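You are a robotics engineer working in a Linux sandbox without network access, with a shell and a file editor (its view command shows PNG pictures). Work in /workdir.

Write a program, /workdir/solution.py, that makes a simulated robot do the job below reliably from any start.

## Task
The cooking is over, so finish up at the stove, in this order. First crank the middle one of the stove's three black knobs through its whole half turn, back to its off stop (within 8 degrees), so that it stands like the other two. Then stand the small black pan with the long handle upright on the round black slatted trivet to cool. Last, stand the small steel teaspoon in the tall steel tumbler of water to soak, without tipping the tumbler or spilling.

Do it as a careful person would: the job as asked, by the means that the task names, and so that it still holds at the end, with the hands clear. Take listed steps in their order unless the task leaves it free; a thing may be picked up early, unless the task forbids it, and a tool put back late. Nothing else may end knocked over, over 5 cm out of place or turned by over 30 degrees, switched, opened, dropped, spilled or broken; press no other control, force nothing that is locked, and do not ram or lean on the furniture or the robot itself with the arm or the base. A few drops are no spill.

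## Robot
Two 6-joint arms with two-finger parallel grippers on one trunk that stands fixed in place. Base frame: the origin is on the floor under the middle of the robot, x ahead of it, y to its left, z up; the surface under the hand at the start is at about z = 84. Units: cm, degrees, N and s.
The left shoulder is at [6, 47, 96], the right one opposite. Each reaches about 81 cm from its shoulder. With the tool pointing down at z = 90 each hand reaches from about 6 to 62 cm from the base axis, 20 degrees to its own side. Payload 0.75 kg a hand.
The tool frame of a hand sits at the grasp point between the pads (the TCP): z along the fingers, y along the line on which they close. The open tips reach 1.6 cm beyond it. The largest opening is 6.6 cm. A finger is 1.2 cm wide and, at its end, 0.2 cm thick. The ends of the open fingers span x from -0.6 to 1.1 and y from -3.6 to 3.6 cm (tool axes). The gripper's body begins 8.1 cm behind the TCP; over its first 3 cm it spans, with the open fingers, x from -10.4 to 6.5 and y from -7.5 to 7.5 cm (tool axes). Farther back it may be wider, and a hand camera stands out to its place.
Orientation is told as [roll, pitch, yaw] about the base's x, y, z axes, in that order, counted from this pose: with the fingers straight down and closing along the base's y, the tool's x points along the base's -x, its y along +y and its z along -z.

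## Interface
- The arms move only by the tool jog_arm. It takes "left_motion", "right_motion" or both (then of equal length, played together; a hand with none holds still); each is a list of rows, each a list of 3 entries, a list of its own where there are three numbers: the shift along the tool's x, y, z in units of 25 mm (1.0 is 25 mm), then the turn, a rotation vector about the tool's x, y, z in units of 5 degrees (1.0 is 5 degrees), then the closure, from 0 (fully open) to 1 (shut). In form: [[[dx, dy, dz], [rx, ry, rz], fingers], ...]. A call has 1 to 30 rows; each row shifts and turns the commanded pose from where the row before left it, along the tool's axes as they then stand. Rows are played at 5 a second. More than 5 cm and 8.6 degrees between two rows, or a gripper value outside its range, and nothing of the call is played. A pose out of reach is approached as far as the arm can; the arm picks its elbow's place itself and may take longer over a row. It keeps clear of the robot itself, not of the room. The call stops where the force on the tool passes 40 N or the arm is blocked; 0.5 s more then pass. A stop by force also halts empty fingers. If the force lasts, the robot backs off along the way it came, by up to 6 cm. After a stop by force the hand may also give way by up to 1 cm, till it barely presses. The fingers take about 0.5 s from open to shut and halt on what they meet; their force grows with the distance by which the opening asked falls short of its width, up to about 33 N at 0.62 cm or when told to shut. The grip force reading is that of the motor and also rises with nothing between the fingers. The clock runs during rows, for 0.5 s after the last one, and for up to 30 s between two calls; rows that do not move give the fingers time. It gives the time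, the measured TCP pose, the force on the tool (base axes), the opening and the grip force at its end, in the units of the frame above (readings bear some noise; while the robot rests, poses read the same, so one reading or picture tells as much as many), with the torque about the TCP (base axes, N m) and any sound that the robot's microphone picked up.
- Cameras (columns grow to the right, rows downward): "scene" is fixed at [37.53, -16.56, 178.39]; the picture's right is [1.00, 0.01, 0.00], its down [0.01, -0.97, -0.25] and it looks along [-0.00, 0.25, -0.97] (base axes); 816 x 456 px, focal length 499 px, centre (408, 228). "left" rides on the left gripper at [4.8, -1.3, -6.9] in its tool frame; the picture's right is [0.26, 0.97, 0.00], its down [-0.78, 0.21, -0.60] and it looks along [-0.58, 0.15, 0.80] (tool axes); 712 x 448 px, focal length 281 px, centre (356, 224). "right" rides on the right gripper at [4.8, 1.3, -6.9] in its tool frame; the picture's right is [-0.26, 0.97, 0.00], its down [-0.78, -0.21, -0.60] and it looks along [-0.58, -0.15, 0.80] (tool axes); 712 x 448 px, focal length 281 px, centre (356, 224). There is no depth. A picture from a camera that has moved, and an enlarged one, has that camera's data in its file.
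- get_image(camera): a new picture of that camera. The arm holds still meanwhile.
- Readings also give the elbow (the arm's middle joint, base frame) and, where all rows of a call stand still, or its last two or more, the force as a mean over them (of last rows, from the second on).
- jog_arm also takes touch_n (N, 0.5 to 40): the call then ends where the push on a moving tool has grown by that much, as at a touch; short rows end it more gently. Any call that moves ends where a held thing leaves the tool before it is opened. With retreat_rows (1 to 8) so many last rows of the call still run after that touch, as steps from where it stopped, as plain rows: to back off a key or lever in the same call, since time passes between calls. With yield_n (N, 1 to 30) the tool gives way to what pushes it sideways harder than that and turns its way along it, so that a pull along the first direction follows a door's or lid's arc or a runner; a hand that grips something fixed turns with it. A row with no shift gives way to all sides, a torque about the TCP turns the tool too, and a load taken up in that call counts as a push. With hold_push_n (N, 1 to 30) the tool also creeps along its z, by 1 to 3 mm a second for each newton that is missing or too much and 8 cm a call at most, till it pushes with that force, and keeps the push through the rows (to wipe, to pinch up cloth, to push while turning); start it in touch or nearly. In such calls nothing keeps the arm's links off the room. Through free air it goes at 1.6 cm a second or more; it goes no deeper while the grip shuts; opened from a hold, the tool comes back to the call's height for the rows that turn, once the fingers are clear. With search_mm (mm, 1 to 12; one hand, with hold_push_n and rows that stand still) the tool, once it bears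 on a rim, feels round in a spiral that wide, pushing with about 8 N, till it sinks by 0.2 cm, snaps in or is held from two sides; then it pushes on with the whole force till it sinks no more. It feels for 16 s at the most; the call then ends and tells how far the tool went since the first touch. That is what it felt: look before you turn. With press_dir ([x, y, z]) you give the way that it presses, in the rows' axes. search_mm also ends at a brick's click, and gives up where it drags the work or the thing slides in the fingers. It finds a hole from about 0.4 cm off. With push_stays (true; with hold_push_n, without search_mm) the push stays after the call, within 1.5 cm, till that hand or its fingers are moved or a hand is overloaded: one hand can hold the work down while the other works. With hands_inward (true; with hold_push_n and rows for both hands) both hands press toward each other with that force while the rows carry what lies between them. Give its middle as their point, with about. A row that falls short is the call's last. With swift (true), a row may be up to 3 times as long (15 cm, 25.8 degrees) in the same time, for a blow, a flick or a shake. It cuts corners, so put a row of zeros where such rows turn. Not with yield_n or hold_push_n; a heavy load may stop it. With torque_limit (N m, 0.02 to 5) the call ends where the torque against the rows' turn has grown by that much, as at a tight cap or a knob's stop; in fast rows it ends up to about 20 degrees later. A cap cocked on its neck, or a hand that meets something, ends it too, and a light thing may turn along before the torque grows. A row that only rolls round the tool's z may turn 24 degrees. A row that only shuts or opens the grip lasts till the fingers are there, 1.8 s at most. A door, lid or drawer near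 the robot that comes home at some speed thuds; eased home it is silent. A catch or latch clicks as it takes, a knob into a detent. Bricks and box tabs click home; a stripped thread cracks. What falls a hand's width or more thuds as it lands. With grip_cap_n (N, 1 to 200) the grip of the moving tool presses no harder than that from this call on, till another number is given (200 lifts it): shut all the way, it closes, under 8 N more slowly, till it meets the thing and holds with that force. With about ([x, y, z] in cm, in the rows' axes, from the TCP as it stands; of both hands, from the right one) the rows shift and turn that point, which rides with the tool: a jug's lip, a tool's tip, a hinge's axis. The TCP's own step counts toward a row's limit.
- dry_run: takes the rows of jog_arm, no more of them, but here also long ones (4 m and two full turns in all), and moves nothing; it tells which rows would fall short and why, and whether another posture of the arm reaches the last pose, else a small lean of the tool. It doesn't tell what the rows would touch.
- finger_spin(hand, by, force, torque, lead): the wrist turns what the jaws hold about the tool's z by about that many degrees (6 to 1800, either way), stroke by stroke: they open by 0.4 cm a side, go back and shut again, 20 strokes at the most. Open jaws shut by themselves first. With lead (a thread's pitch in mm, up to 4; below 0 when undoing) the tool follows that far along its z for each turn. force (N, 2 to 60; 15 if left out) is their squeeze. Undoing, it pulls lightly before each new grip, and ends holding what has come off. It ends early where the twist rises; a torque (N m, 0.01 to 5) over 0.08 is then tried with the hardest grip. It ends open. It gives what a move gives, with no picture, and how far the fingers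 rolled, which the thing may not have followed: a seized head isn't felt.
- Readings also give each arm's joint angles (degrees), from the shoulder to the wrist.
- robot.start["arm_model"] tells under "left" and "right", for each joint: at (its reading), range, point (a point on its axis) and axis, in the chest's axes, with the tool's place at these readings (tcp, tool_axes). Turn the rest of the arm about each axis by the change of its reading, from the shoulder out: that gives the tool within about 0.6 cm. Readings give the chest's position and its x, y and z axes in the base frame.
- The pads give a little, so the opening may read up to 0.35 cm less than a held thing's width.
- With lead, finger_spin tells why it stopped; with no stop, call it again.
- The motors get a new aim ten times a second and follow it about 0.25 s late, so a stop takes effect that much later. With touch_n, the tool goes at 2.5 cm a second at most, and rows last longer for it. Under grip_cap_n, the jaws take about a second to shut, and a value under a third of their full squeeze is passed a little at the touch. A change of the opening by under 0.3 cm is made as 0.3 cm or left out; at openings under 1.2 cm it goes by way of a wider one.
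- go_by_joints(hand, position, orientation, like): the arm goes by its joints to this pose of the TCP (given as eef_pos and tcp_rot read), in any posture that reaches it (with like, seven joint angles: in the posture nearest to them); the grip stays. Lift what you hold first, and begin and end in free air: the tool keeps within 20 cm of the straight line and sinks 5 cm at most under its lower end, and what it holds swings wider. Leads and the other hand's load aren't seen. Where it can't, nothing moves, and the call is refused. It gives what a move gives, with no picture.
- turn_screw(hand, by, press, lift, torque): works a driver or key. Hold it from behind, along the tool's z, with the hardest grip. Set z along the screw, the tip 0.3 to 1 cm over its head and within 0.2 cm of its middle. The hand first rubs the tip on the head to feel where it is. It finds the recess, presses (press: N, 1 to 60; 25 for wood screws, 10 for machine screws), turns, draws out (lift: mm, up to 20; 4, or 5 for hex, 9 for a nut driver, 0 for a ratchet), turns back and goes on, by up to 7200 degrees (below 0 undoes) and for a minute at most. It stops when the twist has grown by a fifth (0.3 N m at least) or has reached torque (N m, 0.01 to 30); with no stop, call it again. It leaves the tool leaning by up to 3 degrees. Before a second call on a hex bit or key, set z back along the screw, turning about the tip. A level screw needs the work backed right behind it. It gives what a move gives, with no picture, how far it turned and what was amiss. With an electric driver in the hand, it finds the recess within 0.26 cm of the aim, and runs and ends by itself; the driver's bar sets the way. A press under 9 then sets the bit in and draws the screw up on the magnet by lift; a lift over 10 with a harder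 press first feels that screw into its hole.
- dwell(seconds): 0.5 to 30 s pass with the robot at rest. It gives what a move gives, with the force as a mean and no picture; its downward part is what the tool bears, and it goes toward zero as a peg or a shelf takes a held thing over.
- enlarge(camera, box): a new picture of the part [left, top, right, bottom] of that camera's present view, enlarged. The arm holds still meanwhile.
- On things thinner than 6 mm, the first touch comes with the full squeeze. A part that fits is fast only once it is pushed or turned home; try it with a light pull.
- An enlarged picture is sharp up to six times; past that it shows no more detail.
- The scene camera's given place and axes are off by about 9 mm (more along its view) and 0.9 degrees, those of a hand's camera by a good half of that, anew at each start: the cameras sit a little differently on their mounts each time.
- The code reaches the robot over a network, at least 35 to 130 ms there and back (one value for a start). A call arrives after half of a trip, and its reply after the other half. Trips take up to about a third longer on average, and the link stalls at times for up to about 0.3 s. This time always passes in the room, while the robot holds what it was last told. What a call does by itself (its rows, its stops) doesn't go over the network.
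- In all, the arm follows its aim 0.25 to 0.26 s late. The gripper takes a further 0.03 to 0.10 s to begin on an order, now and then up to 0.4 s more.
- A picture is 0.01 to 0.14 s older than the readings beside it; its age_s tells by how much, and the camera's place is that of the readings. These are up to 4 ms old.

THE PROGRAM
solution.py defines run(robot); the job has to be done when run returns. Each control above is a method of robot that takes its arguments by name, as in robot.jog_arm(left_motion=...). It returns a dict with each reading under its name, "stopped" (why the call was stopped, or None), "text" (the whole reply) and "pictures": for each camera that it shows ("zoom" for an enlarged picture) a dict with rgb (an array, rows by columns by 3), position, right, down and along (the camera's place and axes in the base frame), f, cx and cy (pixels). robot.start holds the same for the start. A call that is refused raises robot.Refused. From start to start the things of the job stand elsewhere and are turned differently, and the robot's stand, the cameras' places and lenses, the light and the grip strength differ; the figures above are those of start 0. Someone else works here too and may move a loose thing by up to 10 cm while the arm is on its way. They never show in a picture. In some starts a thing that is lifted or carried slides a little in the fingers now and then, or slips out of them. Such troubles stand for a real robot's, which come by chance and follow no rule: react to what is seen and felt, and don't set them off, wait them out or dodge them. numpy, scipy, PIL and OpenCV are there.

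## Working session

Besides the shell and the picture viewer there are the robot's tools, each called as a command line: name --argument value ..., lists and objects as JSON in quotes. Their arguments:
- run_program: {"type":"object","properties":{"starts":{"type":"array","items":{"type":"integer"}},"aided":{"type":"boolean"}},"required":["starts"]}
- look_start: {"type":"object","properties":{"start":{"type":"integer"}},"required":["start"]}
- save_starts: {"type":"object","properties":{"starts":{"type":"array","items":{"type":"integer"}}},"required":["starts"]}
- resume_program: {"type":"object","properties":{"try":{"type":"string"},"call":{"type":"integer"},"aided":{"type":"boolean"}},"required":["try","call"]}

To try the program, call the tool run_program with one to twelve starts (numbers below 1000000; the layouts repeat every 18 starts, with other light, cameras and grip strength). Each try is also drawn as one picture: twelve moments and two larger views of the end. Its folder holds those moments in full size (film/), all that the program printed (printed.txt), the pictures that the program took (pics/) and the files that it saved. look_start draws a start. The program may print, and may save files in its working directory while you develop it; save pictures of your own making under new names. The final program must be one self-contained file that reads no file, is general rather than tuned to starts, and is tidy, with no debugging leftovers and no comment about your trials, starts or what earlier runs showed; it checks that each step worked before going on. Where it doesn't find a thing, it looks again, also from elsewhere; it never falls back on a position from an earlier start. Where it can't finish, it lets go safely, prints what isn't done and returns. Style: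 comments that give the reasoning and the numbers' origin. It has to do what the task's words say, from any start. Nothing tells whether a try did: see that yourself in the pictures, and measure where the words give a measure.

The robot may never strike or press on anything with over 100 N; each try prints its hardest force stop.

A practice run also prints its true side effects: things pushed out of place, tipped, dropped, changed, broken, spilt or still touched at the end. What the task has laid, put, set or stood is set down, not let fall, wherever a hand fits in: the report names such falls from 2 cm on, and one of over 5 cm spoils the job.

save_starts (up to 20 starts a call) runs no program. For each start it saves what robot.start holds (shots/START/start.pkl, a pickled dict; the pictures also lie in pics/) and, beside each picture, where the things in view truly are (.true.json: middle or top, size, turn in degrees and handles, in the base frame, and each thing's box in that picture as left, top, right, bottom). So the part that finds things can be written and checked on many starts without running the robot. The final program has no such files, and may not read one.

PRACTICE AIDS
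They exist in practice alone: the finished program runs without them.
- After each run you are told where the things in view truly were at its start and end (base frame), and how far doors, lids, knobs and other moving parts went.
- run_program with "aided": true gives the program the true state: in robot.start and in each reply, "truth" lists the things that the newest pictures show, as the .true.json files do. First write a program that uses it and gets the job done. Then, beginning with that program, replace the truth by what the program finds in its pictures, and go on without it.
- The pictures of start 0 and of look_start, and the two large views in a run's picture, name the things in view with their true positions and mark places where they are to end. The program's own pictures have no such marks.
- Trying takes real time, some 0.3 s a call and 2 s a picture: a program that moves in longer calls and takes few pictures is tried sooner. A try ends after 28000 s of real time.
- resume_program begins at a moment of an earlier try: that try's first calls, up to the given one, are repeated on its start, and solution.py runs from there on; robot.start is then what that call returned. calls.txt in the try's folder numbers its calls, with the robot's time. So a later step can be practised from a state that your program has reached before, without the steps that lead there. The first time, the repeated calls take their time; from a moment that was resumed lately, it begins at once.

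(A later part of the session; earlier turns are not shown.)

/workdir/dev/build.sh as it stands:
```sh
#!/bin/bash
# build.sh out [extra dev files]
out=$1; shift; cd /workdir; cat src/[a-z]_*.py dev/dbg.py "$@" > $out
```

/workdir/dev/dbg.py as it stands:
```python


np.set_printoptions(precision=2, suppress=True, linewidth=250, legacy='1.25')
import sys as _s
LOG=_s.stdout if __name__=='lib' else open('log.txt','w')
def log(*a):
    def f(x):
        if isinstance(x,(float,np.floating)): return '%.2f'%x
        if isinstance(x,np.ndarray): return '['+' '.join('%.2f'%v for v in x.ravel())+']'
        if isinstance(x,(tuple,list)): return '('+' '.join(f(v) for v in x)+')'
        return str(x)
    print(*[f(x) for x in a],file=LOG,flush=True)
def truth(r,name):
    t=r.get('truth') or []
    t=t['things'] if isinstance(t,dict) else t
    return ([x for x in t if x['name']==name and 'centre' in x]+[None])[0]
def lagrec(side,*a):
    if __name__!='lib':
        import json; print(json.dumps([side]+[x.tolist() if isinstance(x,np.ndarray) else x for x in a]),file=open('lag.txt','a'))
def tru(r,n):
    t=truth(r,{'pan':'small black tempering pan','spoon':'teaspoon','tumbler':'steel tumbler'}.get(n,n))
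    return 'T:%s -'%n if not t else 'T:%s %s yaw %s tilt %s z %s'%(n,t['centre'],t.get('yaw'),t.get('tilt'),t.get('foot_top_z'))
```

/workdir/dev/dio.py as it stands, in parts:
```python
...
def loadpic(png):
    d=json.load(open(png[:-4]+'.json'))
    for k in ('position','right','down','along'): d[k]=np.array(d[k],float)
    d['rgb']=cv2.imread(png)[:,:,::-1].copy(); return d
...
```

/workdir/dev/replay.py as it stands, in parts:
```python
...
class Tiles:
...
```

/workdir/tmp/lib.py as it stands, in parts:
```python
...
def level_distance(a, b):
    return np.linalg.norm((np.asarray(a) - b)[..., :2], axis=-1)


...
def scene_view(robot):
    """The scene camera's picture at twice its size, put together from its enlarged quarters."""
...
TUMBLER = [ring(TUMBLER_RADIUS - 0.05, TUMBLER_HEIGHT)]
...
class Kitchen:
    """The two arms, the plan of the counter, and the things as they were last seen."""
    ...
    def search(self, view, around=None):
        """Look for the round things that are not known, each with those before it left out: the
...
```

run_program --starts '[101,102,103,104,105,106,107,108,109,110,111,112]'

```text
start 101: the program ran to its end; ended at 293 s after 178 calls; force stops 0; side effects: none; picture: runs/030_start101/film.png
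truly, at the start (base frame, cm): middle gas knob middle [72.7, 12.4, 88.9], turned to 180.0 degrees (shut 0.0, open 180.0); small black tempering pan middle [42.0, -1.8, 87.3], turned -90.0 degrees; trivet top [38.0, 28.0, 85.8], turned -90.0 degrees; teaspoon middle [55.0, -5.0, 84.7], turned -90.0 degrees; trivet middle [38.0, 28.0, 84.9], turned -90.0 degrees; steel tumbler middle [44.0, -17.0, 89.2], turned -90.0 degrees; lighter plunger middle [60.1, -3.6, 85.0], slid to -0.0 (shut 0.0, open 1.4); left gas knob middle [72.7, 23.3, 88.9], turned to -0.0 degrees (shut 0.0, open 180.0); pot tongs handle middle [66.0, 40.9, 85.3], turned to -6.0 degrees (shut -6.0, open 35.0); steel pot tongs middle [63.6, 42.2, 85.6], turned 151.0 degrees; right gas knob middle [72.7, 1.2, 88.9], turned to -0.0 degrees (shut 0.0, open 180.0); kitchen scale middle [40.0, -42.0, 84.9], turned -86.0 degrees; steel gas lighter middle [68.0, -5.5, 84.9], turned 166.0 degrees
truly, at the end (base frame, cm): middle gas knob middle [72.7, 12.4, 88.9], turned to -0.0 degrees (shut 0.0, open 180.0); small black tempering pan middle [42.2, 28.4, 89.1], turned 6.0 degrees; trivet top [38.0, 28.0, 85.8], turned -90.0 degrees; teaspoon middle [45.8, -16.8, 91.0], turned 171.0 degrees; tumbler top [44.0, -17.0, 84.4], turned -89.0 degrees; trivet middle [38.0, 28.0, 84.9], turned -90.0 degrees; steel tumbler middle [44.0, -17.0, 89.2], turned -89.0 degrees; kitchen scale middle [40.0, -42.0, 84.9], turned -86.0 degrees; kitchen scale tare button middle [31.8, -48.1, 85.9], slid to -0.0 (shut 0.0, open 0.2)
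truly, parts that move: middle gas knob turns from 0 (shut) to 180 (open) degrees: 180 at the start, -0 to 180 on the way, -0 at the end; lighter plunger slides from 0 (shut) to 14 (open) mm: -0 at the start, -0 to -0 on the way, -0 at the end; left gas knob turns from 0 (shut) to 180 (open) degrees: -0 at the start, -0 to -0 on the way, -0 at the end; pot tongs handle turns from -6 (shut) to 35 (open) degrees: -6 at the start, -6 to -6 on the way, -6 at the end; right gas knob turns from 0 (shut) to 180 (open) degrees: -0 at the start, -0 to -0 on the way, -0 at the end; kitchen scale tare button slides from 0 (shut) to 2 (open) mm: -0 at the start, -0 to -0 on the way, -0 at the end
All done.

start 102: the program ran to its end; ended at 741 s after 355 calls; force stops 0; side effects: something was spilt; picture: runs/030_start102/film.png
truly, at the start (base frame, cm): middle gas knob middle [72.7, 12.4, 88.9], turned to 180.0 degrees (shut 0.0, open 180.0); small black tempering pan middle [42.0, -1.7, 87.3], turned -90.0 degrees; trivet top [38.0, 28.0, 85.8], turned -90.0 degrees; teaspoon middle [55.0, -5.0, 84.7], turned -90.0 degrees; trivet middle [38.0, 28.0, 84.9], turned -90.0 degrees; steel tumbler middle [44.0, -17.0, 89.2], turned -90.0 degrees; left gas knob middle [72.7, 23.3, 88.9], turned to -0.0 degrees (shut 0.0, open 180.0); lighter plunger middle [60.1, -3.6, 85.0], slid to -0.0 (shut 0.0, open 1.4); kitchen scale middle [40.0, -42.0, 84.9], turned -86.0 degrees; pot tongs handle middle [66.0, 40.9, 85.3], turned to -6.0 degrees (shut -6.0, open 35.0); steel pot tongs middle [63.6, 42.2, 85.6], turned 151.0 degrees; kitchen scale tare button middle [31.8, -48.1, 85.9], slid to -0.0 (shut 0.0, open 0.2)
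truly, at the end (base frame, cm): middle gas knob middle [72.7, 12.4, 88.9], turned to -0.0 degrees (shut 0.0, open 180.0); small black tempering pan middle [41.6, 31.4, 89.1], turned 36.0 degrees; trivet top [38.0, 28.0, 85.8], turned -90.0 degrees; teaspoon middle [41.3, 4.9, 84.7], turned -98.0 degrees; tumbler top [41.0, -17.3, 84.4], turned -84.0 degrees; steel tumbler middle [41.0, -17.3, 89.2], turned -84.0 degrees; trivet middle [38.0, 28.0, 84.9], turned -90.0 degrees; kitchen scale tare button middle [31.8, -48.1, 85.9], slid to -0.0 (shut 0.0, open 0.2); kitchen scale middle [40.0, -42.0, 84.9], turned -86.0 degrees
truly, parts that move: middle gas knob turns from 0 (shut) to 180 (open) degrees: 180 at the start, -0 to 180 on the way, -0 at the end; left gas knob turns from 0 (shut) to 180 (open) degrees: -0 at the start, -0 to -0 on the way, -0 at the end; lighter plunger slides from 0 (shut) to 14 (open) mm: -0 at the start, -0 to -0 on the way, -0 at the end; pot tongs handle turns from -6 (shut) to 35 (open) degrees: -6 at the start, -6 to -6 on the way, -6 at the end; kitchen scale tare button slides from 0 (shut) to 2 (open) mm: -0 at the start, -0 to -0 on the way, -0 at the end; right gas knob turns from 0 (shut) to 180 (open) degrees: -0 at the start, -0 to -0 on the way, -0 at the end
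Not done: stand the teaspoon in the tumbler. Troubles: the tumbler is no longer where it was seen.

start 103: the program ran to its end; ended at 305 s after 189 calls; force stops 0; side effects: none; picture: runs/030_start103/film.png
truly, at the start (base frame, cm): middle gas knob middle [72.7, 17.4, 88.9], turned to 180.0 degrees (shut 0.0, open 180.0); small black tempering pan middle [42.0, 3.2, 87.3], turned -90.0 degrees; trivet top [38.0, 33.0, 85.8], turned -90.0 degrees; teaspoon middle [55.0, 0.0, 84.7], turned -90.0 degrees; steel tumbler middle [44.0, -12.0, 89.2], turned -90.0 degrees; trivet middle [38.0, 33.0, 84.9], turned -90.0 degrees; lighter plunger middle [60.1, 1.4, 85.0], slid to -0.0 (shut 0.0, open 1.4); kitchen scale middle [40.0, -37.0, 84.9], turned -86.0 degrees; steel gas lighter middle [68.0, -0.5, 84.9], turned 166.0 degrees; left gas knob middle [72.7, 28.3, 88.9], turned to -0.0 degrees (shut 0.0, open 180.0); kitchen scale tare button middle [31.8, -43.1, 85.9], slid to -0.0 (shut 0.0, open 0.2); right gas knob middle [72.7, 6.2, 88.9], turned to -0.0 degrees (shut 0.0, open 180.0); tall steel besan tin lid middle [65.0, -35.0, 96.5], turned -90.0 degrees; pot tongs handle middle [66.0, 45.9, 85.3], turned to -6.0 degrees (shut -6.0, open 35.0); steel pot tongs middle [63.6, 47.2, 85.6], turned 151.0 degrees; tall steel besan tin middle [65.0, -35.0, 90.5], turned -90.0 degrees
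truly, at the end (base frame, cm): middle gas knob middle [72.7, 17.4, 88.9], turned to -0.0 degrees (shut 0.0, open 180.0); small black tempering pan middle [42.3, 32.8, 89.1], turned -1.0 degrees; trivet top [38.0, 33.0, 85.8], turned -90.0 degrees; teaspoon middle [46.0, -12.3, 91.1], turned -177.0 degrees; tumbler top [44.0, -12.0, 84.4], turned -90.0 degrees; trivet middle [38.0, 33.0, 84.9], turned -90.0 degrees; kitchen scale tare button middle [31.8, -43.1, 85.9], slid to -0.0 (shut 0.0, open 0.2); steel tumbler middle [44.0, -12.0, 89.2], turned -90.0 degrees; kitchen scale middle [40.0, -37.0, 84.9], turned -86.0 degrees
truly, parts that move: middle gas knob turns from 0 (shut) to 180 (open) degrees: 180 at the start, -0 to 180 on the way, -0 at the end; lighter plunger slides from 0 (shut) to 14 (open) mm: -0 at the start, -0 to -0 on the way, -0 at the end; left gas knob turns from 0 (shut) to 180 (open) degrees: -0 at the start, -0 to -0 on the way, -0 at the end; kitchen scale tare button slides from 0 (shut) to 2 (open) mm: -0 at the start, -0 to -0 on the way, -0 at the end; right gas knob turns from 0 (shut) to 180 (open) degrees: -0 at the start, -0 to -0 on the way, -0 at the end; pot tongs handle turns from -6 (shut) to 35 (open) degrees: -6 at the start, -6 to -6 on the way, -6 at the end
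All done.

start 104: the program ran to its end; ended at 339 s after 207 calls; force stops 0; side effects: none; picture: runs/030_start104/film.png
truly, at the start (base frame, cm): middle gas knob middle [77.7, 17.4, 88.9], turned to 180.0 degrees (shut 0.0, open 180.0); small black tempering pan middle [47.0, 3.3, 87.3], turned -90.0 degrees; trivet top [43.0, 33.0, 85.8], turned -90.0 degrees; teaspoon middle [60.0, 0.0, 84.7], turned -90.0 degrees; tumbler top [49.0, -12.0, 84.4], turned -90.0 degrees; steel tumbler middle [49.0, -12.0, 89.2], turned -90.0 degrees; trivet middle [43.0, 33.0, 84.9], turned -90.0 degrees; kitchen scale middle [45.0, -37.0, 84.9], turned -86.0 degrees; lighter plunger middle [65.1, 1.4, 85.0], slid to -0.0 (shut 0.0, open 1.4); kitchen scale tare button middle [36.8, -43.1, 85.9], slid to -0.0 (shut 0.0, open 0.2); steel gas lighter middle [73.0, -0.5, 84.9], turned 166.0 degrees
truly, at the end (base frame, cm): middle gas knob middle [77.7, 17.4, 88.9], turned to -0.0 degrees (shut 0.0, open 180.0); small black tempering pan middle [46.6, 33.4, 89.1], turned 2.0 degrees; trivet top [43.0, 33.0, 85.8], turned -90.0 degrees; teaspoon middle [50.8, -11.8, 91.0], turned -169.0 degrees; tumbler top [49.0, -12.0, 84.4], turned -90.0 degrees; trivet middle [43.0, 33.0, 84.9], turned -90.0 degrees; steel tumbler middle [49.0, -12.0, 89.2], turned -90.0 degrees; kitchen scale tare button middle [36.8, -43.1, 85.9], slid to -0.0 (shut 0.0, open 0.2); kitchen scale middle [45.0, -37.0, 84.9], turned -86.0 degrees
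truly, parts that move: middle gas knob turns from 0 (shut) to 180 (open) degrees: 180 at the start, -0 to 180 on the way, -0 at the end; lighter plunger slides from 0 (shut) to 14 (open) mm: -0 at the start, -0 to -0 on the way, -0 at the end; kitchen scale tare button slides from 0 (shut) to 2 (open) mm: -0 at the start, -0 to -0 on the way, -0 at the end; left gas knob turns from 0 (shut) to 180 (open) degrees: -0 at the start, -0 to -0 on the way, -0 at the end; right gas knob turns from 0 (shut) to 180 (open) degrees: -0 at the start, -0 to -0 on the way, -0 at the end; top drawer slides from 0 (shut) to 475 (open) mm: 0 at the start, 0 to 0 on the way, 0 at the end; pot tongs handle turns from -6 (shut) to 35 (open) degrees: -6 at the start, -6 to -6 on the way, -6 at the end
All done.

start 105: the program ran to its end; ended at 304 s after 190 calls; force stops 0; side effects: none; picture: runs/030_start105/film.png
truly, at the start (base frame, cm): middle gas knob middle [72.7, 12.4, 88.9], turned to 180.0 degrees (shut 0.0, open 180.0); small black tempering pan middle [42.0, -1.7, 87.3], turned -90.0 degrees; trivet top [38.0, 28.0, 85.8], turned -90.0 degrees; teaspoon middle [55.0, -5.0, 84.7], turned -90.0 degrees; steel tumbler middle [44.0, -17.0, 89.2], turned -90.0 degrees; trivet middle [38.0, 28.0, 84.9], turned -90.0 degrees; lighter plunger middle [60.1, -3.6, 85.0], slid to -0.0 (shut 0.0, open 1.4); kitchen scale middle [40.0, -42.0, 84.9], turned -86.0 degrees; kitchen scale tare button middle [31.8, -48.1, 85.9], slid to -0.0 (shut 0.0, open 0.2)
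truly, at the end (base frame, cm): middle gas knob middle [72.7, 12.4, 88.9], turned to -0.0 degrees (shut 0.0, open 180.0); small black tempering pan middle [42.1, 28.0, 89.1], turned 2.0 degrees; trivet top [38.0, 28.0, 85.8], turned -90.0 degrees; teaspoon middle [46.0, -16.6, 91.1], turned 176.0 degrees; tumbler top [44.0, -17.0, 84.4], turned -90.0 degrees; trivet middle [38.0, 28.0, 84.9], turned -90.0 degrees; steel tumbler middle [44.0, -17.0, 89.2], turned -90.0 degrees; kitchen scale tare button middle [31.8, -48.1, 85.9], slid to -0.0 (shut 0.0, open 0.2); kitchen scale middle [40.0, -42.0, 84.9], turned -86.0 degrees
truly, parts that move: middle gas knob turns from 0 (shut) to 180 (open) degrees: 180 at the start, -0 to 180 on the way, -0 at the end; lighter plunger slides from 0 (shut) to 14 (open) mm: -0 at the start, -0 to -0 on the way, -0 at the end; kitchen scale tare button slides from 0 (shut) to 2 (open) mm: -0 at the start, -0 to -0 on the way, -0 at the end; left gas knob turns from 0 (shut) to 180 (open) degrees: -0 at the start, -0 to -0 on the way, -0 at the end; pot tongs handle turns from -6 (shut) to 35 (open) degrees: -6 at the start, -6 to -6 on the way, -6 at the end; right gas knob turns from 0 (shut) to 180 (open) degrees: -0 at the start, -0 to -0 on the way, -0 at the end; top drawer slides from 0 (shut) to 475 (open) mm: 0 at the start, 0 to 0 on the way, 0 at the end
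All done.

start 106: the program ran to its end; ended at 330 s after 204 calls; force stops 0; side effects: none; picture: runs/030_start106/film.png
truly, at the start (base frame, cm): middle gas knob middle [72.7, 17.4, 88.9], turned to 180.0 degrees (shut 0.0, open 180.0); small black tempering pan middle [42.0, 3.2, 87.3], turned -90.0 degrees; trivet top [38.0, 33.0, 85.8], turned -90.0 degrees; teaspoon middle [55.0, 0.0, 84.7], turned -90.0 degrees; tumbler top [44.0, -12.0, 84.4], turned -90.0 degrees; steel tumbler middle [44.0, -12.0, 89.2], turned -90.0 degrees; lighter plunger middle [60.1, 1.4, 85.0], slid to -0.0 (shut 0.0, open 1.4); trivet middle [38.0, 33.0, 84.9], turned -90.0 degrees; steel gas lighter middle [68.0, -0.5, 84.9], turned 166.0 degrees; kitchen scale middle [40.0, -37.0, 84.9], turned -86.0 degrees; right gas knob middle [72.7, 6.2, 88.9], turned to -0.0 degrees (shut 0.0, open 180.0); kitchen scale tare button middle [31.8, -43.1, 85.9], slid to -0.0 (shut 0.0, open 0.2); tall steel besan tin lid middle [65.0, -35.0, 96.5], turned -90.0 degrees
truly, at the end (base frame, cm): middle gas knob middle [72.7, 17.4, 88.9], turned to -0.0 degrees (shut 0.0, open 180.0); small black tempering pan middle [41.8, 33.0, 89.1], turned 3.0 degrees; trivet top [38.0, 33.0, 85.8], turned -90.0 degrees; teaspoon middle [45.8, -11.9, 91.0], turned 162.0 degrees; tumbler top [44.0, -12.0, 84.4], turned -90.0 degrees; steel tumbler middle [44.0, -12.0, 89.2], turned -90.0 degrees; trivet middle [38.0, 33.0, 84.9], turned -90.0 degrees; kitchen scale tare button middle [31.8, -43.1, 85.9], slid to -0.0 (shut 0.0, open 0.2); kitchen scale middle [40.0, -37.0, 84.9], turned -86.0 degrees
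truly, parts that move: middle gas knob turns from 0 (shut) to 180 (open) degrees: 180 at the start, -0 to 180 on the way, -0 at the end; lighter plunger slides from 0 (shut) to 14 (open) mm: -0 at the start, -0 to -0 on the way, -0 at the end; right gas knob turns from 0 (shut) to 180 (open) degrees: -0 at the start, -0 to -0 on the way, -0 at the end; kitchen scale tare button slides from 0 (shut) to 2 (open) mm: -0 at the start, -0 to -0 on the way, -0 at the end; left gas knob turns from 0 (shut) to 180 (open) degrees: -0 at the start, -0 to -0 on the way, -0 at the end; pot tongs handle turns from -6 (shut) to 35 (open) degrees: -6 at the start, -6 to -6 on the way, -6 at the end
All done.

start 107: the program ran to its end; ended at 299 s after 178 calls; force stops 0; side effects: none; picture: runs/030_start107/film.png
truly, at the start (base frame, cm): middle gas knob middle [72.7, 12.4, 88.9], turned to 180.0 degrees (shut 0.0, open 180.0); small black tempering pan middle [42.0, -1.7, 87.3], turned -90.0 degrees; trivet top [38.0, 28.0, 85.8], turned -90.0 degrees; teaspoon middle [55.0, -5.0, 84.7], turned -90.0 degrees; tumbler top [44.0, -17.0, 84.4], turned -90.0 degrees; steel tumbler middle [44.0, -17.0, 89.2], turned -90.0 degrees; trivet middle [38.0, 28.0, 84.9], turned -90.0 degrees; lighter plunger middle [60.1, -3.6, 85.0], slid to -0.0 (shut 0.0, open 1.4); kitchen scale middle [40.0, -42.0, 84.9], turned -86.0 degrees; steel gas lighter middle [68.0, -5.5, 84.9], turned 166.0 degrees
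truly, at the end (base frame, cm): middle gas knob middle [72.7, 12.4, 88.9], turned to -0.0 degrees (shut 0.0, open 180.0); small black tempering pan middle [42.6, 28.9, 89.1], turned 9.0 degrees; trivet top [38.0, 28.0, 85.8], turned -90.0 degrees; teaspoon middle [44.1, -19.1, 91.0], turned 87.0 degrees; tumbler top [44.0, -17.0, 84.4], turned -90.0 degrees; trivet middle [38.0, 28.0, 84.9], turned -90.0 degrees; steel tumbler middle [44.0, -17.0, 89.2], turned -90.0 degrees; kitchen scale tare button middle [31.8, -48.1, 85.9], slid to -0.0 (shut 0.0, open 0.2); kitchen scale middle [40.0, -42.0, 84.9], turned -86.0 degrees
truly, parts that move: middle gas knob turns from 0 (shut) to 180 (open) degrees: 180 at the start, -0 to 180 on the way, -0 at the end; lighter plunger slides from 0 (shut) to 14 (open) mm: -0 at the start, -0 to -0 on the way, -0 at the end; kitchen scale tare button slides from 0 (shut) to 2 (open) mm: -0 at the start, -0 to -0 on the way, -0 at the end; left gas knob turns from 0 (shut) to 180 (open) degrees: -0 at the start, -0 to -0 on the way, -0 at the end; right gas knob turns from 0 (shut) to 180 (open) degrees: -0 at the start, -0 to -0 on the way, -0 at the end; pot tongs handle turns from -6 (shut) to 35 (open) degrees: -6 at the start, -6 to -6 on the way, -6 at the end
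All done.

start 108: the program ran to its end; ended at 312 s after 194 calls; force stops 0; side effects: none; picture: runs/030_start108/film.png
truly, at the start (base frame, cm): middle gas knob middle [72.7, 12.4, 88.9], turned to 180.0 degrees (shut 0.0, open 180.0); small black tempering pan middle [42.0, -1.7, 87.3], turned -90.0 degrees; trivet top [38.0, 28.0, 85.8], turned -90.0 degrees; teaspoon middle [55.0, -5.0, 84.7], turned -90.0 degrees; tumbler top [44.0, -17.0, 84.4], turned -90.0 degrees; steel tumbler middle [44.0, -17.0, 89.2], turned -90.0 degrees; trivet middle [38.0, 28.0, 84.9], turned -90.0 degrees; lighter plunger middle [60.1, -3.6, 85.0], slid to -0.0 (shut 0.0, open 1.4); kitchen scale middle [40.0, -42.0, 84.9], turned -86.0 degrees; steel gas lighter middle [68.0, -5.5, 84.9], turned 166.0 degrees; kitchen scale tare button middle [31.8, -48.1, 85.9], slid to -0.0 (shut 0.0, open 0.2); tall steel besan tin lid middle [65.0, -40.0, 96.5], turned -90.0 degrees; right gas knob middle [72.7, 1.2, 88.9], turned to -0.0 degrees (shut 0.0, open 180.0); tall steel besan tin middle [65.0, -40.0, 90.5], turned -90.0 degrees
truly, at the end (base frame, cm): middle gas knob middle [72.7, 12.4, 88.9], turned to -0.0 degrees (shut 0.0, open 180.0); small black tempering pan middle [42.5, 27.7, 89.1], turned 3.0 degrees; trivet top [38.0, 28.0, 85.8], turned -90.0 degrees; teaspoon middle [45.8, -17.1, 91.0], turned -170.0 degrees; tumbler top [44.0, -17.0, 84.4], turned -90.0 degrees; trivet middle [38.0, 28.0, 84.9], turned -90.0 degrees; steel tumbler middle [44.0, -17.0, 89.2], turned -90.0 degrees; kitchen scale tare button middle [31.8, -48.1, 85.9], slid to -0.0 (shut 0.0, open 0.2); kitchen scale middle [40.0, -42.0, 84.9], turned -86.0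 degrees
truly, parts that move: middle gas knob turns from 0 (shut) to 180 (open) degrees: 180 at the start, -0 to 180 on the way, -0 at the end; lighter plunger slides from 0 (shut) to 14 (open) mm: -0 at the start, -0 to -0 on the way, -0 at the end; kitchen scale tare button slides from 0 (shut) to 2 (open) mm: -0 at the start, -0 to -0 on the way, -0 at the end; right gas knob turns from 0 (shut) to 180 (open) degrees: -0 at the start, -0 to -0 on the way, -0 at the end; left gas knob turns from 0 (shut) to 180 (open) degrees: -0 at the start, -0 to -0 on the way, -0 at the end; pot tongs handle turns from -6 (shut) to 35 (open) degrees: -6 at the start, -6 to -6 on the way, -6 at the end
All done.

start 109: the program ran to its end; ended at 298 s after 176 calls; force stops 0; side effects: none; picture: runs/030_start109/film.png
truly, at the start (base frame, cm): middle gas knob middle [72.7, 17.4, 88.9], turned to 180.0 degrees (shut 0.0, open 180.0); small black tempering pan middle [42.0, 3.3, 87.3], turned -90.0 degrees; trivet top [38.0, 33.0, 85.8], turned -90.0 degrees; teaspoon middle [55.0, 0.0, 84.7], turned -90.0 degrees; steel tumbler middle [44.0, -12.0, 89.2], turned -90.0 degrees; trivet middle [38.0, 33.0, 84.9], turned -90.0 degrees; lighter plunger middle [60.1, 1.4, 85.0], slid to -0.0 (shut 0.0, open 1.4); kitchen scale middle [40.0, -37.0, 84.9], turned -86.0 degrees; steel gas lighter middle [68.0, -0.5, 84.9], turned 166.0 degrees; kitchen scale tare button middle [31.8, -43.1, 85.9], slid to -0.0 (shut 0.0, open 0.2); tall steel besan tin lid middle [65.0, -35.0, 96.5], turned -90.0 degrees; right gas knob middle [72.7, 6.2, 88.9], turned to -0.0 degrees (shut 0.0, open 180.0); tall steel besan tin middle [65.0, -35.0, 90.5], turned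 -90.0 degrees; left gas knob middle [72.7, 28.3, 88.9], turned to -0.0 degrees (shut 0.0, open 180.0)
truly, at the end (base frame, cm): middle gas knob middle [72.7, 17.4, 88.9], turned to 0.0 degrees (shut 0.0, open 180.0); small black tempering pan middle [41.7, 32.4, 89.1], turned 1.0 degrees; trivet top [38.0, 33.0, 85.8], turned -90.0 degrees; teaspoon middle [45.8, -11.8, 91.0], turned -179.0 degrees; tumbler top [44.0, -12.0, 84.4], turned -90.0 degrees; trivet middle [38.0, 33.0, 84.9], turned -90.0 degrees; steel tumbler middle [44.0, -12.0, 89.2], turned -90.0 degrees; kitchen scale tare button middle [31.8, -43.1, 85.9], slid to -0.0 (shut 0.0, open 0.2); kitchen scale middle [40.0, -37.0, 84.9], turned -86.0 degrees
truly, parts that move: middle gas knob turns from 0 (shut) to 180 (open) degrees: 180 at the start, -0 to 180 on the way, 0 at the end; lighter plunger slides from 0 (shut) to 14 (open) mm: -0 at the start, -0 to -0 on the way, -0 at the end; kitchen scale tare button slides from 0 (shut) to 2 (open) mm: -0 at the start, -0 to -0 on the way, -0 at the end; right gas knob turns from 0 (shut) to 180 (open) degrees: -0 at the start, -0 to -0 on the way, -0 at the end; left gas knob turns from 0 (shut) to 180 (open) degrees: -0 at the start, -0 to -0 on the way, -0 at the end; pot tongs handle turns from -6 (shut) to 35 (open) degrees: -6 at the start, -6 to -6 on the way, -6 at the end
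All done.

start 110: the program ran to its end; ended at 290 s after 175 calls; force stops 0; side effects: none; picture: runs/030_start110/film.png
truly, at the start (base frame, cm): middle gas knob middle [72.7, 17.4, 88.9], turned to 180.0 degrees (shut 0.0, open 180.0); small black tempering pan middle [42.0, 3.3, 87.3], turned -90.0 degrees; trivet top [38.0, 33.0, 85.8], turned -90.0 degrees; teaspoon middle [55.0, 0.0, 84.7], turned -90.0 degrees; tumbler top [44.0, -12.0, 84.4], turned -90.0 degrees; steel tumbler middle [44.0, -12.0, 89.2], turned -90.0 degrees; lighter plunger middle [60.1, 1.4, 85.0], slid to -0.0 (shut 0.0, open 1.4); trivet middle [38.0, 33.0, 84.9], turned -90.0 degrees; kitchen scale middle [40.0, -37.0, 84.9], turned -86.0 degrees; steel gas lighter middle [68.0, -0.5, 84.9], turned 166.0 degrees; tall steel besan tin lid middle [65.0, -35.0, 96.5], turned -90.0 degrees; right gas knob middle [72.7, 6.2, 88.9], turned to -0.0 degrees (shut 0.0, open 180.0); tall steel besan tin middle [65.0, -35.0, 90.5], turned -90.0 degrees
truly, at the end (base frame, cm): middle gas knob middle [72.7, 17.4, 88.9], turned to -0.0 degrees (shut 0.0, open 180.0); small black tempering pan middle [41.9, 33.0, 89.1], turned -1.0 degrees; trivet top [38.0, 33.0, 85.8], turned -90.0 degrees; teaspoon middle [45.9, -11.6, 91.0], turned -175.0 degrees; tumbler top [44.0, -12.0, 84.4], turned -90.0 degrees; trivet middle [38.0, 33.0, 84.9], turned -90.0 degrees; steel tumbler middle [44.0, -12.0, 89.2], turned -90.0 degrees; kitchen scale tare button middle [31.8, -43.1, 85.9], slid to -0.0 (shut 0.0, open 0.2); kitchen scale middle [40.0, -37.0, 84.9], turned -86.0 degrees
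truly, parts that move: middle gas knob turns from 0 (shut) to 180 (open) degrees: 180 at the start, -0 to 180 on the way, -0 at the end; lighter plunger slides from 0 (shut) to 14 (open) mm: -0 at the start, -0 to -0 on the way, -0 at the end; right gas knob turns from 0 (shut) to 180 (open) degrees: -0 at the start, -0 to -0 on the way, -0 at the end; left gas knob turns from 0 (shut) to 180 (open) degrees: -0 at the start, -0 to -0 on the way, -0 at the end; pot tongs handle turns from -6 (shut) to 35 (open) degrees: -6 at the start, -6 to -6 on the way, -6 at the end; kitchen scale tare button slides from 0 (shut) to 2 (open) mm: -0 at the start, -0 to -0 on the way, -0 at the end
All done.

start 111: the program ran to its end; ended at 714 s after 357 calls; force stops 3, the hardest at 49 N; side effects: tumbler was pushed out of place; picture: runs/030_start111/film.png
truly, at the start (base frame, cm): middle gas knob middle [72.7, 12.4, 88.9], turned to 180.0 degrees (shut 0.0, open 180.0); small black tempering pan middle [42.0, -1.7, 87.3], turned -90.0 degrees; trivet top [38.0, 28.0, 85.8], turned -90.0 degrees; teaspoon middle [55.0, -5.0, 84.7], turned -90.0 degrees; tumbler top [44.0, -17.0, 84.4], turned -90.0 degrees; trivet middle [38.0, 28.0, 84.9], turned -90.0 degrees; steel tumbler middle [44.0, -17.0, 89.2], turned -90.0 degrees; lighter plunger middle [60.1, -3.6, 85.0], slid to -0.0 (shut 0.0, open 1.4); kitchen scale middle [40.0, -42.0, 84.9], turned -86.0 degrees; kitchen scale tare button middle [31.8, -48.1, 85.9], slid to -0.0 (shut 0.0, open 0.2); left gas knob middle [72.7, 23.3, 88.9], turned to -0.0 degrees (shut 0.0, open 180.0)
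truly, at the end (base frame, cm): middle gas knob middle [72.7, 12.4, 88.9], turned to -0.0 degrees (shut 0.0, open 180.0); small black tempering pan middle [41.6, 28.2, 89.1], turned 3.0 degrees; trivet top [38.0, 28.0, 85.8], turned -90.0 degrees; teaspoon middle [46.9, 2.9, 84.7], turned -95.0 degrees; tumbler top [38.8, -17.5, 84.4], turned -40.0 degrees; steel tumbler middle [38.8, -17.5, 89.2], turned -40.0 degrees; trivet middle [38.0, 28.0, 84.9], turned -90.0 degrees; kitchen scale middle [40.0, -42.0, 84.9], turned -86.0 degrees
truly, parts that move: middle gas knob turns from 0 (shut) to 180 (open) degrees: 180 at the start, -0 to 180 on the way, -0 at the end; lighter plunger slides from 0 (shut) to 14 (open) mm: -0 at the start, -0 to -0 on the way, -0 at the end; kitchen scale tare button slides from 0 (shut) to 2 (open) mm: -0 at the start, -0 to -0 on the way, -0 at the end; left gas knob turns from 0 (shut) to 180 (open) degrees: -0 at the start, -0 to -0 on the way, -0 at the end; pot tongs handle turns from -6 (shut) to 35 (open) degrees: -6 at the start, -6 to -6 on the way, -6 at the end; right gas knob turns from 0 (shut) to 180 (open) degrees: -0 at the start, -0 to -0 on the way, -0 at the end
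Not done: stand the teaspoon in the tumbler. Troubles: the tumbler is no longer where it was seen.

start 112: the program ran to its end; ended at 329 s after 197 calls; force stops 0; side effects: none; picture: runs/030_start112/film.png
truly, at the start (base frame, cm): middle gas knob middle [72.7, 12.4, 88.9], turned to 180.0 degrees (shut 0.0, open 180.0); small black tempering pan middle [42.0, -1.8, 87.3], turned -90.0 degrees; trivet top [38.0, 28.0, 85.8], turned -90.0 degrees; teaspoon middle [55.0, -5.0, 84.7], turned -90.0 degrees; tumbler top [44.0, -17.0, 84.4], turned -90.0 degrees; trivet middle [38.0, 28.0, 84.9], turned -90.0 degrees; steel tumbler middle [44.0, -17.0, 89.2], turned -90.0 degrees; lighter plunger middle [60.1, -3.6, 85.0], slid to -0.0 (shut 0.0, open 1.4)
truly, at the end (base frame, cm): middle gas knob middle [72.7, 12.4, 88.9], turned to 0.3 degrees (shut 0.0, open 180.0); small black tempering pan middle [41.8, 27.1, 89.1], turned -3.0 degrees; trivet top [38.0, 28.0, 85.8], turned -90.0 degrees; teaspoon middle [44.3, -15.3, 90.8], turned -116.0 degrees; tumbler top [44.0, -16.9, 84.4], turned -88.0 degrees; trivet middle [38.0, 28.0, 84.9], turned -90.0 degrees; steel tumbler middle [44.0, -16.9, 89.2], turned -88.0 degrees; kitchen scale tare button middle [31.8, -48.1, 85.9], slid to -0.0 (shut 0.0, open 0.2); kitchen scale middle [40.0, -42.0, 84.9], turned -86.0 degrees
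truly, parts that move: middle gas knob turns from 0 (shut) to 180 (open) degrees: 180 at the start, -0 to 180 on the way, 0.3 at the end; lighter plunger slides from 0 (shut) to 14 (open) mm: -0 at the start, -0 to -0 on the way, -0 at the end; kitchen scale tare button slides from 0 (shut) to 2 (open) mm: -0 at the start, -0 to -0 on the way, -0 at the end; left gas knob turns from 0 (shut) to 180 (open) degrees: -0 at the start, -0 to -0 on the way, -0 at the end; right gas knob turns from 0 (shut) to 180 (open) degrees: -0 at the start, -0 to -0 on the way, -0 at the end; pot tongs handle turns from -6 (shut) to 35 (open) degrees: -6 at the start, -6 to -6 on the way, -6 at the end
All done.
```

```bash
cd /workdir
ls runs/030_start102/pics | grep -v json | grep -v zoom | tr '\n' ' '; echo; grep -n -i "stop" runs/030_start111/calls.txt | cut -c1-200 | head; head -3 runs/030_start111/calls.txt | cut -c1-200
```

```text
000_left.png 000_right.png 000_scene.png 003_scene.png 016_left.png 020_left.png 024_left.png 039_left.png 054_left.png 069_left.png 073_scene.png 082_left.png 085_left.png 093_left.png 098_left.png 100_left.png 103_left.png 105_left.png 107_left.png 108_scene.png 120_scene.png 128_right.png 133_right.png 136_right.png 147_right.png 154_scene.png 163_left.png 166_left.png 177_left.png 185_right.png 198_scene.png 206_left.png 210_left.png 220_left.png 228_right.png 241_scene.png 249_left.png 252_left.png 262_left.png 270_right.png 283_scene.png 291_left.png 294_left.png 304_left.png 312_right.png 324_scene.png 332_left.png 335_left.png 345_left.png 352_right.png 364_scene.png 372_left.png 375_left.png 383_left.png 392_right.png 
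1 1.2 s go_by_joints
2 2.6 s go_by_joints
3 2.7 s get_image
```

View /workdir/runs/030_start102/film.png

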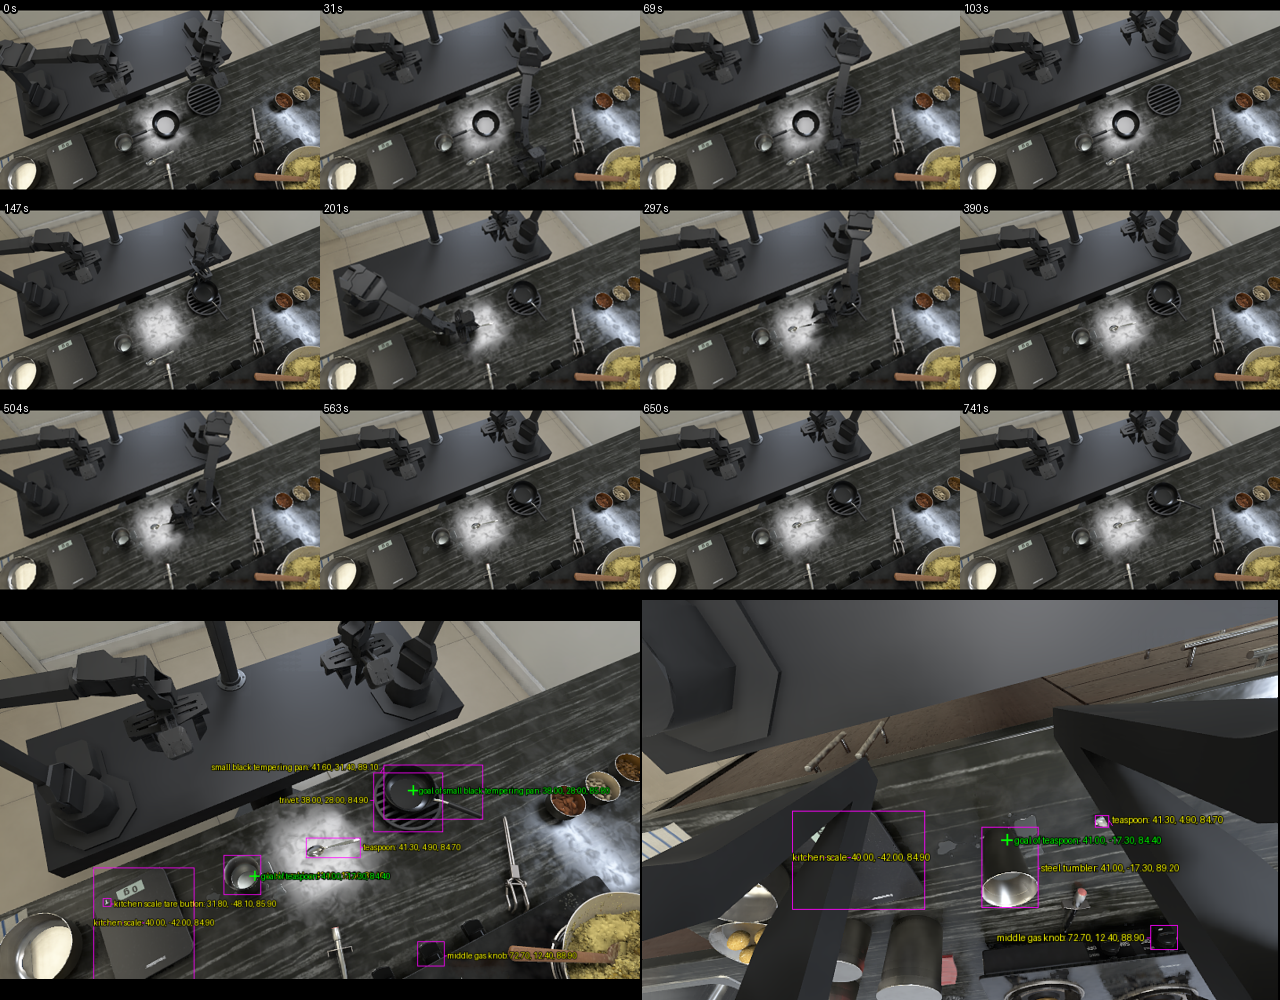

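```bash
cd /workdir && dev/build.sh tmp/lib.py && cat > tmp/tt.py <<'E'
import sys; sys.path[:0]=['dev','tmp']
from replay import *
lib.LOG=open('/dev/null','w')
def scene_at(run,n):
    T=Tiles.__new__(Tiles); T.s=dio.loadpic(f'{run}/pics/{n:03d}_scene.png'); T.z=[dio.loadpic(f'{run}/pics/{n+k:03d}_zoom.png') for k in (1,2,3,4)]
    return scene_view(T)
def scenes(run): return [int(os.path.basename(f)[:3]) for f in sorted(glob.glob(run+'/pics/*_scene.png'))[1:]]
f0=lib.find
def find(view,outline,around=None):
    c=f0(view,outline,around); d=[]
    for t in c:
        if all(level_distance(t.place,u.place)>3 for u in d): d.append(t)
    if outline is TUMBLER: print(*['%s %.2f'%(t.place[:2].round().astype(int),t.fit) for t in d[:2]],end=' | ',flush=True)
    return c
if __name__=='__main__':
  lib.find=find
  for run in sys.argv[1:]:
    run='runs/'+run; print('\n',run[5:],end=' ')
    for n in [scenes(run)[k] for k in (0,3,4)]:
        K=Kitchen.__new__(Kitchen); K.pan=K.trivet=K.tumbler=None; K.search(scene_at(run,n))
E
(python3 tmp/tt.py 030_start102 030_start101 030_start103 030_start104 030_start105 030_start106 > tmp/tp1.txt &  python3 tmp/tt.py 030_start111 030_start107 030_start108 030_start109 030_start110 030_start112 > tmp/tp2.txt; wait); cat tmp/tp1.txt tmp/tp2.txt
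```

```text
 030_start102 [59 55] 0.96 [ 45 -19] 0.78 | [59 55] 0.96 [ 45 -19] 0.78 | [59 55] 0.96 [ 42 -19] 0.75 | 
 030_start101 [ 42 -19] 0.84 [54 37] 0.31 | [ 42 -19] 0.84 [32 19] 0.47 | [ 42 -19] 0.84 [32 18] 0.47 | 
 030_start103 [ 43 -11] 0.76 [64  5] 0.33 | [ 43 -10] 0.77 [64  5] 0.34 | [ 43 -10] 0.77 [64  5] 0.34 | 
 030_start104 [ 49 -13] 0.83 [31 10] 0.28 | [ 49 -13] 0.80 [31 10] 0.28 | [ 49 -13] 0.80 [31 10] 0.30 | 
 030_start105 [ 45 -17] 0.69 [57 56] 0.57 | [ 45 -17] 0.69 [57 56] 0.58 | [ 45 -17] 0.69 [57 56] 0.57 | 
 030_start106 [ 44 -13] 0.81 [65 46] 0.32 | [ 45 -13] 0.81 [65 46] 0.32 | [ 44 -13] 0.81 [65 46] 0.31 | 
 030_start111 [55 54] 0.94 [ 45 -19] 0.77 | [55 54] 0.93 [ 45 -19] 0.77 | [55 54] 0.93 [ 40 -19] 0.74 | 
 030_start107 [ 44 -18] 0.79 [57 54] 0.50 | [ 44 -17] 0.80 [57 54] 0.52 | [ 44 -17] 0.80 [57 54] 0.51 | 
 030_start108 [ 44 -17] 0.78 [ 45 -14] 0.30 | [ 44 -17] 0.78 [ 49 -31] 0.27 | [ 44 -17] 0.77 [43  1] 0.27 | 
 030_start109 [ 45 -12] 0.90 [66 -4] 0.42 | [ 45 -12] 0.93 [66 -4] 0.43 | [ 45 -12] 0.92 [66 -4] 0.46 | 
 030_start110 [ 43 -11] 0.73 [65 -5] 0.40 | [ 43 -11] 0.71 [64 -5] 0.35 | [ 43 -11] 0.72 [64 -5] 0.41 | 
 030_start112 [ 43 -17] 0.78 [64 -1] 0.31 | [ 43 -17] 0.81 [31 18] 0.35 | [ 43 -17] 0.81 [64 -1] 0.32 | 
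```

```bash
cd /workdir; cat dev/dio.py | head -30; ls shots/0 shots/0/pics
```

```text
import json,pickle,glob,os,numpy as np,cv2
def loadpic(png):
    d=json.load(open(png[:-4]+'.json'))
    for k in ('position','right','down','along'): d[k]=np.array(d[k],float)
    d['rgb']=cv2.imread(png)[:,:,::-1].copy(); return d
def start(s): return pickle.load(open(f'/workdir/shots/{s}/start.pkl','rb'))
def things(s):
    T={}
    for c in ('left','right','scene'):
        for t in json.load(open(f'/workdir/shots/{s}/pics/000_{c}.true.json'))['things']:
            if 'centre' in t: T[t['name']]=t
    return T
def save(n,im): cv2.imwrite(n,im[:,:,::-1] if im.ndim==3 else im)
def project(pic,P):
    d=np.asarray(P,float)-pic['position']; z=d@pic['along']
    return np.stack([pic['cx']+pic['f']*(d@pic['right'])/z,pic['cy']+pic['f']*(d@pic['down'])/z],-1)
def ortho(pic,z,res,x0,x1,y0,y1,grid=0,gamma=1):
    X,Y=np.meshgrid(np.arange(x1,x0,-res),np.arange(y1,y0,-res),indexing='ij')
    P=np.stack([X,Y,X*0+z],-1); uv=project(pic,P).astype(np.float32)
    uv[(P-pic['position'])@pic['along']<1]=-10
    im=cv2.remap(pic['rgb'],uv[...,0]-.5,uv[...,1]-.5,cv2.INTER_CUBIC)
    im=(255*(im/255.)**gamma).astype(np.uint8)
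    if grid:
        for x in np.arange(np.ceil(x0/grid)*grid,x1,grid):
            for y in np.arange(np.ceil(y0/grid)*grid,y1,grid): cv2.circle(im,(int(round((y1-y)/res)),int(round((x1-x)/res))),1,(255,255,0),-1)
            cv2.putText(im,'%g'%x,(0,int((x1-x)/res)),0,0.4,(255,0,0),1)
        for y in np.arange(np.ceil(y0/grid)*grid,y1,grid): cv2.putText(im,'%g'%y,(int((y1-y)/res)-5,10),0,0.35,(255,0,0),1)
    return im
shots/0:
pics
start.pkl

shots/0/pics:
000_left.json
000_left.png
000_left.true.json
000_right.json
000_right.png
000_right.true.json
000_scene.json
000_scene.png
000_scene.true.json
```

save_starts --starts '[200,201,202,203,204,205,206,207,208,209,210,211,212,213,214,215,216,217,218,219]'

```text
shots/200: start.pkl, pics/000_scene.true.json, pics/000_right.true.json, pics/000_left.true.json
shots/201: start.pkl, pics/000_scene.true.json, pics/000_right.true.json, pics/000_left.true.json
shots/202: start.pkl, pics/000_scene.true.json, pics/000_right.true.json, pics/000_left.true.json
shots/203: start.pkl, pics/000_scene.true.json, pics/000_right.true.json, pics/000_left.true.json
shots/204: start.pkl, pics/000_scene.true.json, pics/000_right.true.json, pics/000_left.true.json
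shots/205: start.pkl, pics/000_scene.true.json, pics/000_right.true.json, pics/000_left.true.json
shots/206: start.pkl, pics/000_scene.true.json, pics/000_right.true.json, pics/000_left.true.json
shots/207: start.pkl, pics/000_scene.true.json, pics/000_right.true.json, pics/000_left.true.json
shots/208: start.pkl, pics/000_scene.true.json, pics/000_right.true.json, pics/000_left.true.json
shots/209: start.pkl, pics/000_scene.true.json, pics/000_right.true.json, pics/000_left.true.json
shots/210: start.pkl, pics/000_scene.true.json, pics/000_right.true.json, pics/000_left.true.json
shots/211: start.pkl, pics/000_scene.true.json, pics/000_right.true.json, pics/000_left.true.json
shots/212: start.pkl, pics/000_scene.true.json, pics/000_right.true.json, pics/000_left.true.json
shots/213: start.pkl, pics/000_scene.true.json, pics/000_right.true.json, pics/000_left.true.json
shots/214: start.pkl, pics/000_scene.true.json, pics/000_right.true.json, pics/000_left.true.json
shots/215: start.pkl, pics/000_scene.true.json, pics/000_right.true.json, pics/000_left.true.json
shots/216: start.pkl, pics/000_scene.true.json, pics/000_right.true.json, pics/000_left.true.json
shots/217: start.pkl, pics/000_scene.true.json, pics/000_right.true.json, pics/000_left.true.json
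shots/218: start.pkl, pics/000_scene.true.json, pics/000_right.true.json, pics/000_left.true.json
shots/219: start.pkl, pics/000_scene.true.json, pics/000_right.true.json, pics/000_left.true.json
```

save_starts --starts '[220,221,222,223,224,225,226,227,228,229,230,231,232,233,234,235,236,237,238,239]'

```text
shots/220: start.pkl, pics/000_scene.true.json, pics/000_right.true.json, pics/000_left.true.json
shots/221: start.pkl, pics/000_scene.true.json, pics/000_right.true.json, pics/000_left.true.json
shots/222: start.pkl, pics/000_scene.true.json, pics/000_right.true.json, pics/000_left.true.json
shots/223: start.pkl, pics/000_scene.true.json, pics/000_right.true.json, pics/000_left.true.json
shots/224: start.pkl, pics/000_scene.true.json, pics/000_right.true.json, pics/000_left.true.json
shots/225: start.pkl, pics/000_scene.true.json, pics/000_right.true.json, pics/000_left.true.json
shots/226: start.pkl, pics/000_scene.true.json, pics/000_right.true.json, pics/000_left.true.json
shots/227: start.pkl, pics/000_scene.true.json, pics/000_right.true.json, pics/000_left.true.json
shots/228: start.pkl, pics/000_scene.true.json, pics/000_right.true.json, pics/000_left.true.json
shots/229: start.pkl, pics/000_scene.true.json, pics/000_right.true.json, pics/000_left.true.json
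shots/230: start.pkl, pics/000_scene.true.json, pics/000_right.true.json, pics/000_left.true.json
shots/231: start.pkl, pics/000_scene.true.json, pics/000_right.true.json, pics/000_left.true.json
shots/232: start.pkl, pics/000_scene.true.json, pics/000_right.true.json, pics/000_left.true.json
shots/233: start.pkl, pics/000_scene.true.json, pics/000_right.true.json, pics/000_left.true.json
shots/234: start.pkl, pics/000_scene.true.json, pics/000_right.true.json, pics/000_left.true.json
shots/235: start.pkl, pics/000_scene.true.json, pics/000_right.true.json, pics/000_left.true.json
shots/236: start.pkl, pics/000_scene.true.json, pics/000_right.true.json, pics/000_left.true.json
shots/237: start.pkl, pics/000_scene.true.json, pics/000_right.true.json, pics/000_left.true.json
shots/238: start.pkl, pics/000_scene.true.json, pics/000_right.true.json, pics/000_left.true.json
shots/239: start.pkl, pics/000_scene.true.json, pics/000_right.true.json, pics/000_left.true.json
```

save_starts --starts '[240,241,242,243,244,245,246,247,248,249,250,251,252,253,254,255,256,257,258,259]'

```text
shots/240: start.pkl, pics/000_scene.true.json, pics/000_right.true.json, pics/000_left.true.json
shots/241: start.pkl, pics/000_scene.true.json, pics/000_right.true.json, pics/000_left.true.json
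shots/242: start.pkl, pics/000_scene.true.json, pics/000_right.true.json, pics/000_left.true.json
shots/243: start.pkl, pics/000_scene.true.json, pics/000_right.true.json, pics/000_left.true.json
shots/244: start.pkl, pics/000_scene.true.json, pics/000_right.true.json, pics/000_left.true.json
shots/245: start.pkl, pics/000_scene.true.json, pics/000_right.true.json, pics/000_left.true.json
shots/246: start.pkl, pics/000_scene.true.json, pics/000_right.true.json, pics/000_left.true.json
shots/247: start.pkl, pics/000_scene.true.json, pics/000_right.true.json, pics/000_left.true.json
shots/248: start.pkl, pics/000_scene.true.json, pics/000_right.true.json, pics/000_left.true.json
shots/249: start.pkl, pics/000_scene.true.json, pics/000_right.true.json, pics/000_left.true.json
shots/250: start.pkl, pics/000_scene.true.json, pics/000_right.true.json, pics/000_left.true.json
shots/251: start.pkl, pics/000_scene.true.json, pics/000_right.true.json, pics/000_left.true.json
shots/252: start.pkl, pics/000_scene.true.json, pics/000_right.true.json, pics/000_left.true.json
shots/253: start.pkl, pics/000_scene.true.json, pics/000_right.true.json, pics/000_left.true.json
shots/254: start.pkl, pics/000_scene.true.json, pics/000_right.true.json, pics/000_left.true.json
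shots/255: start.pkl, pics/000_scene.true.json, pics/000_right.true.json, pics/000_left.true.json
shots/256: start.pkl, pics/000_scene.true.json, pics/000_right.true.json, pics/000_left.true.json
shots/257: start.pkl, pics/000_scene.true.json, pics/000_right.true.json, pics/000_left.true.json
shots/258: start.pkl, pics/000_scene.true.json, pics/000_right.true.json, pics/000_left.true.json
shots/259: start.pkl, pics/000_scene.true.json, pics/000_right.true.json, pics/000_left.true.json
```

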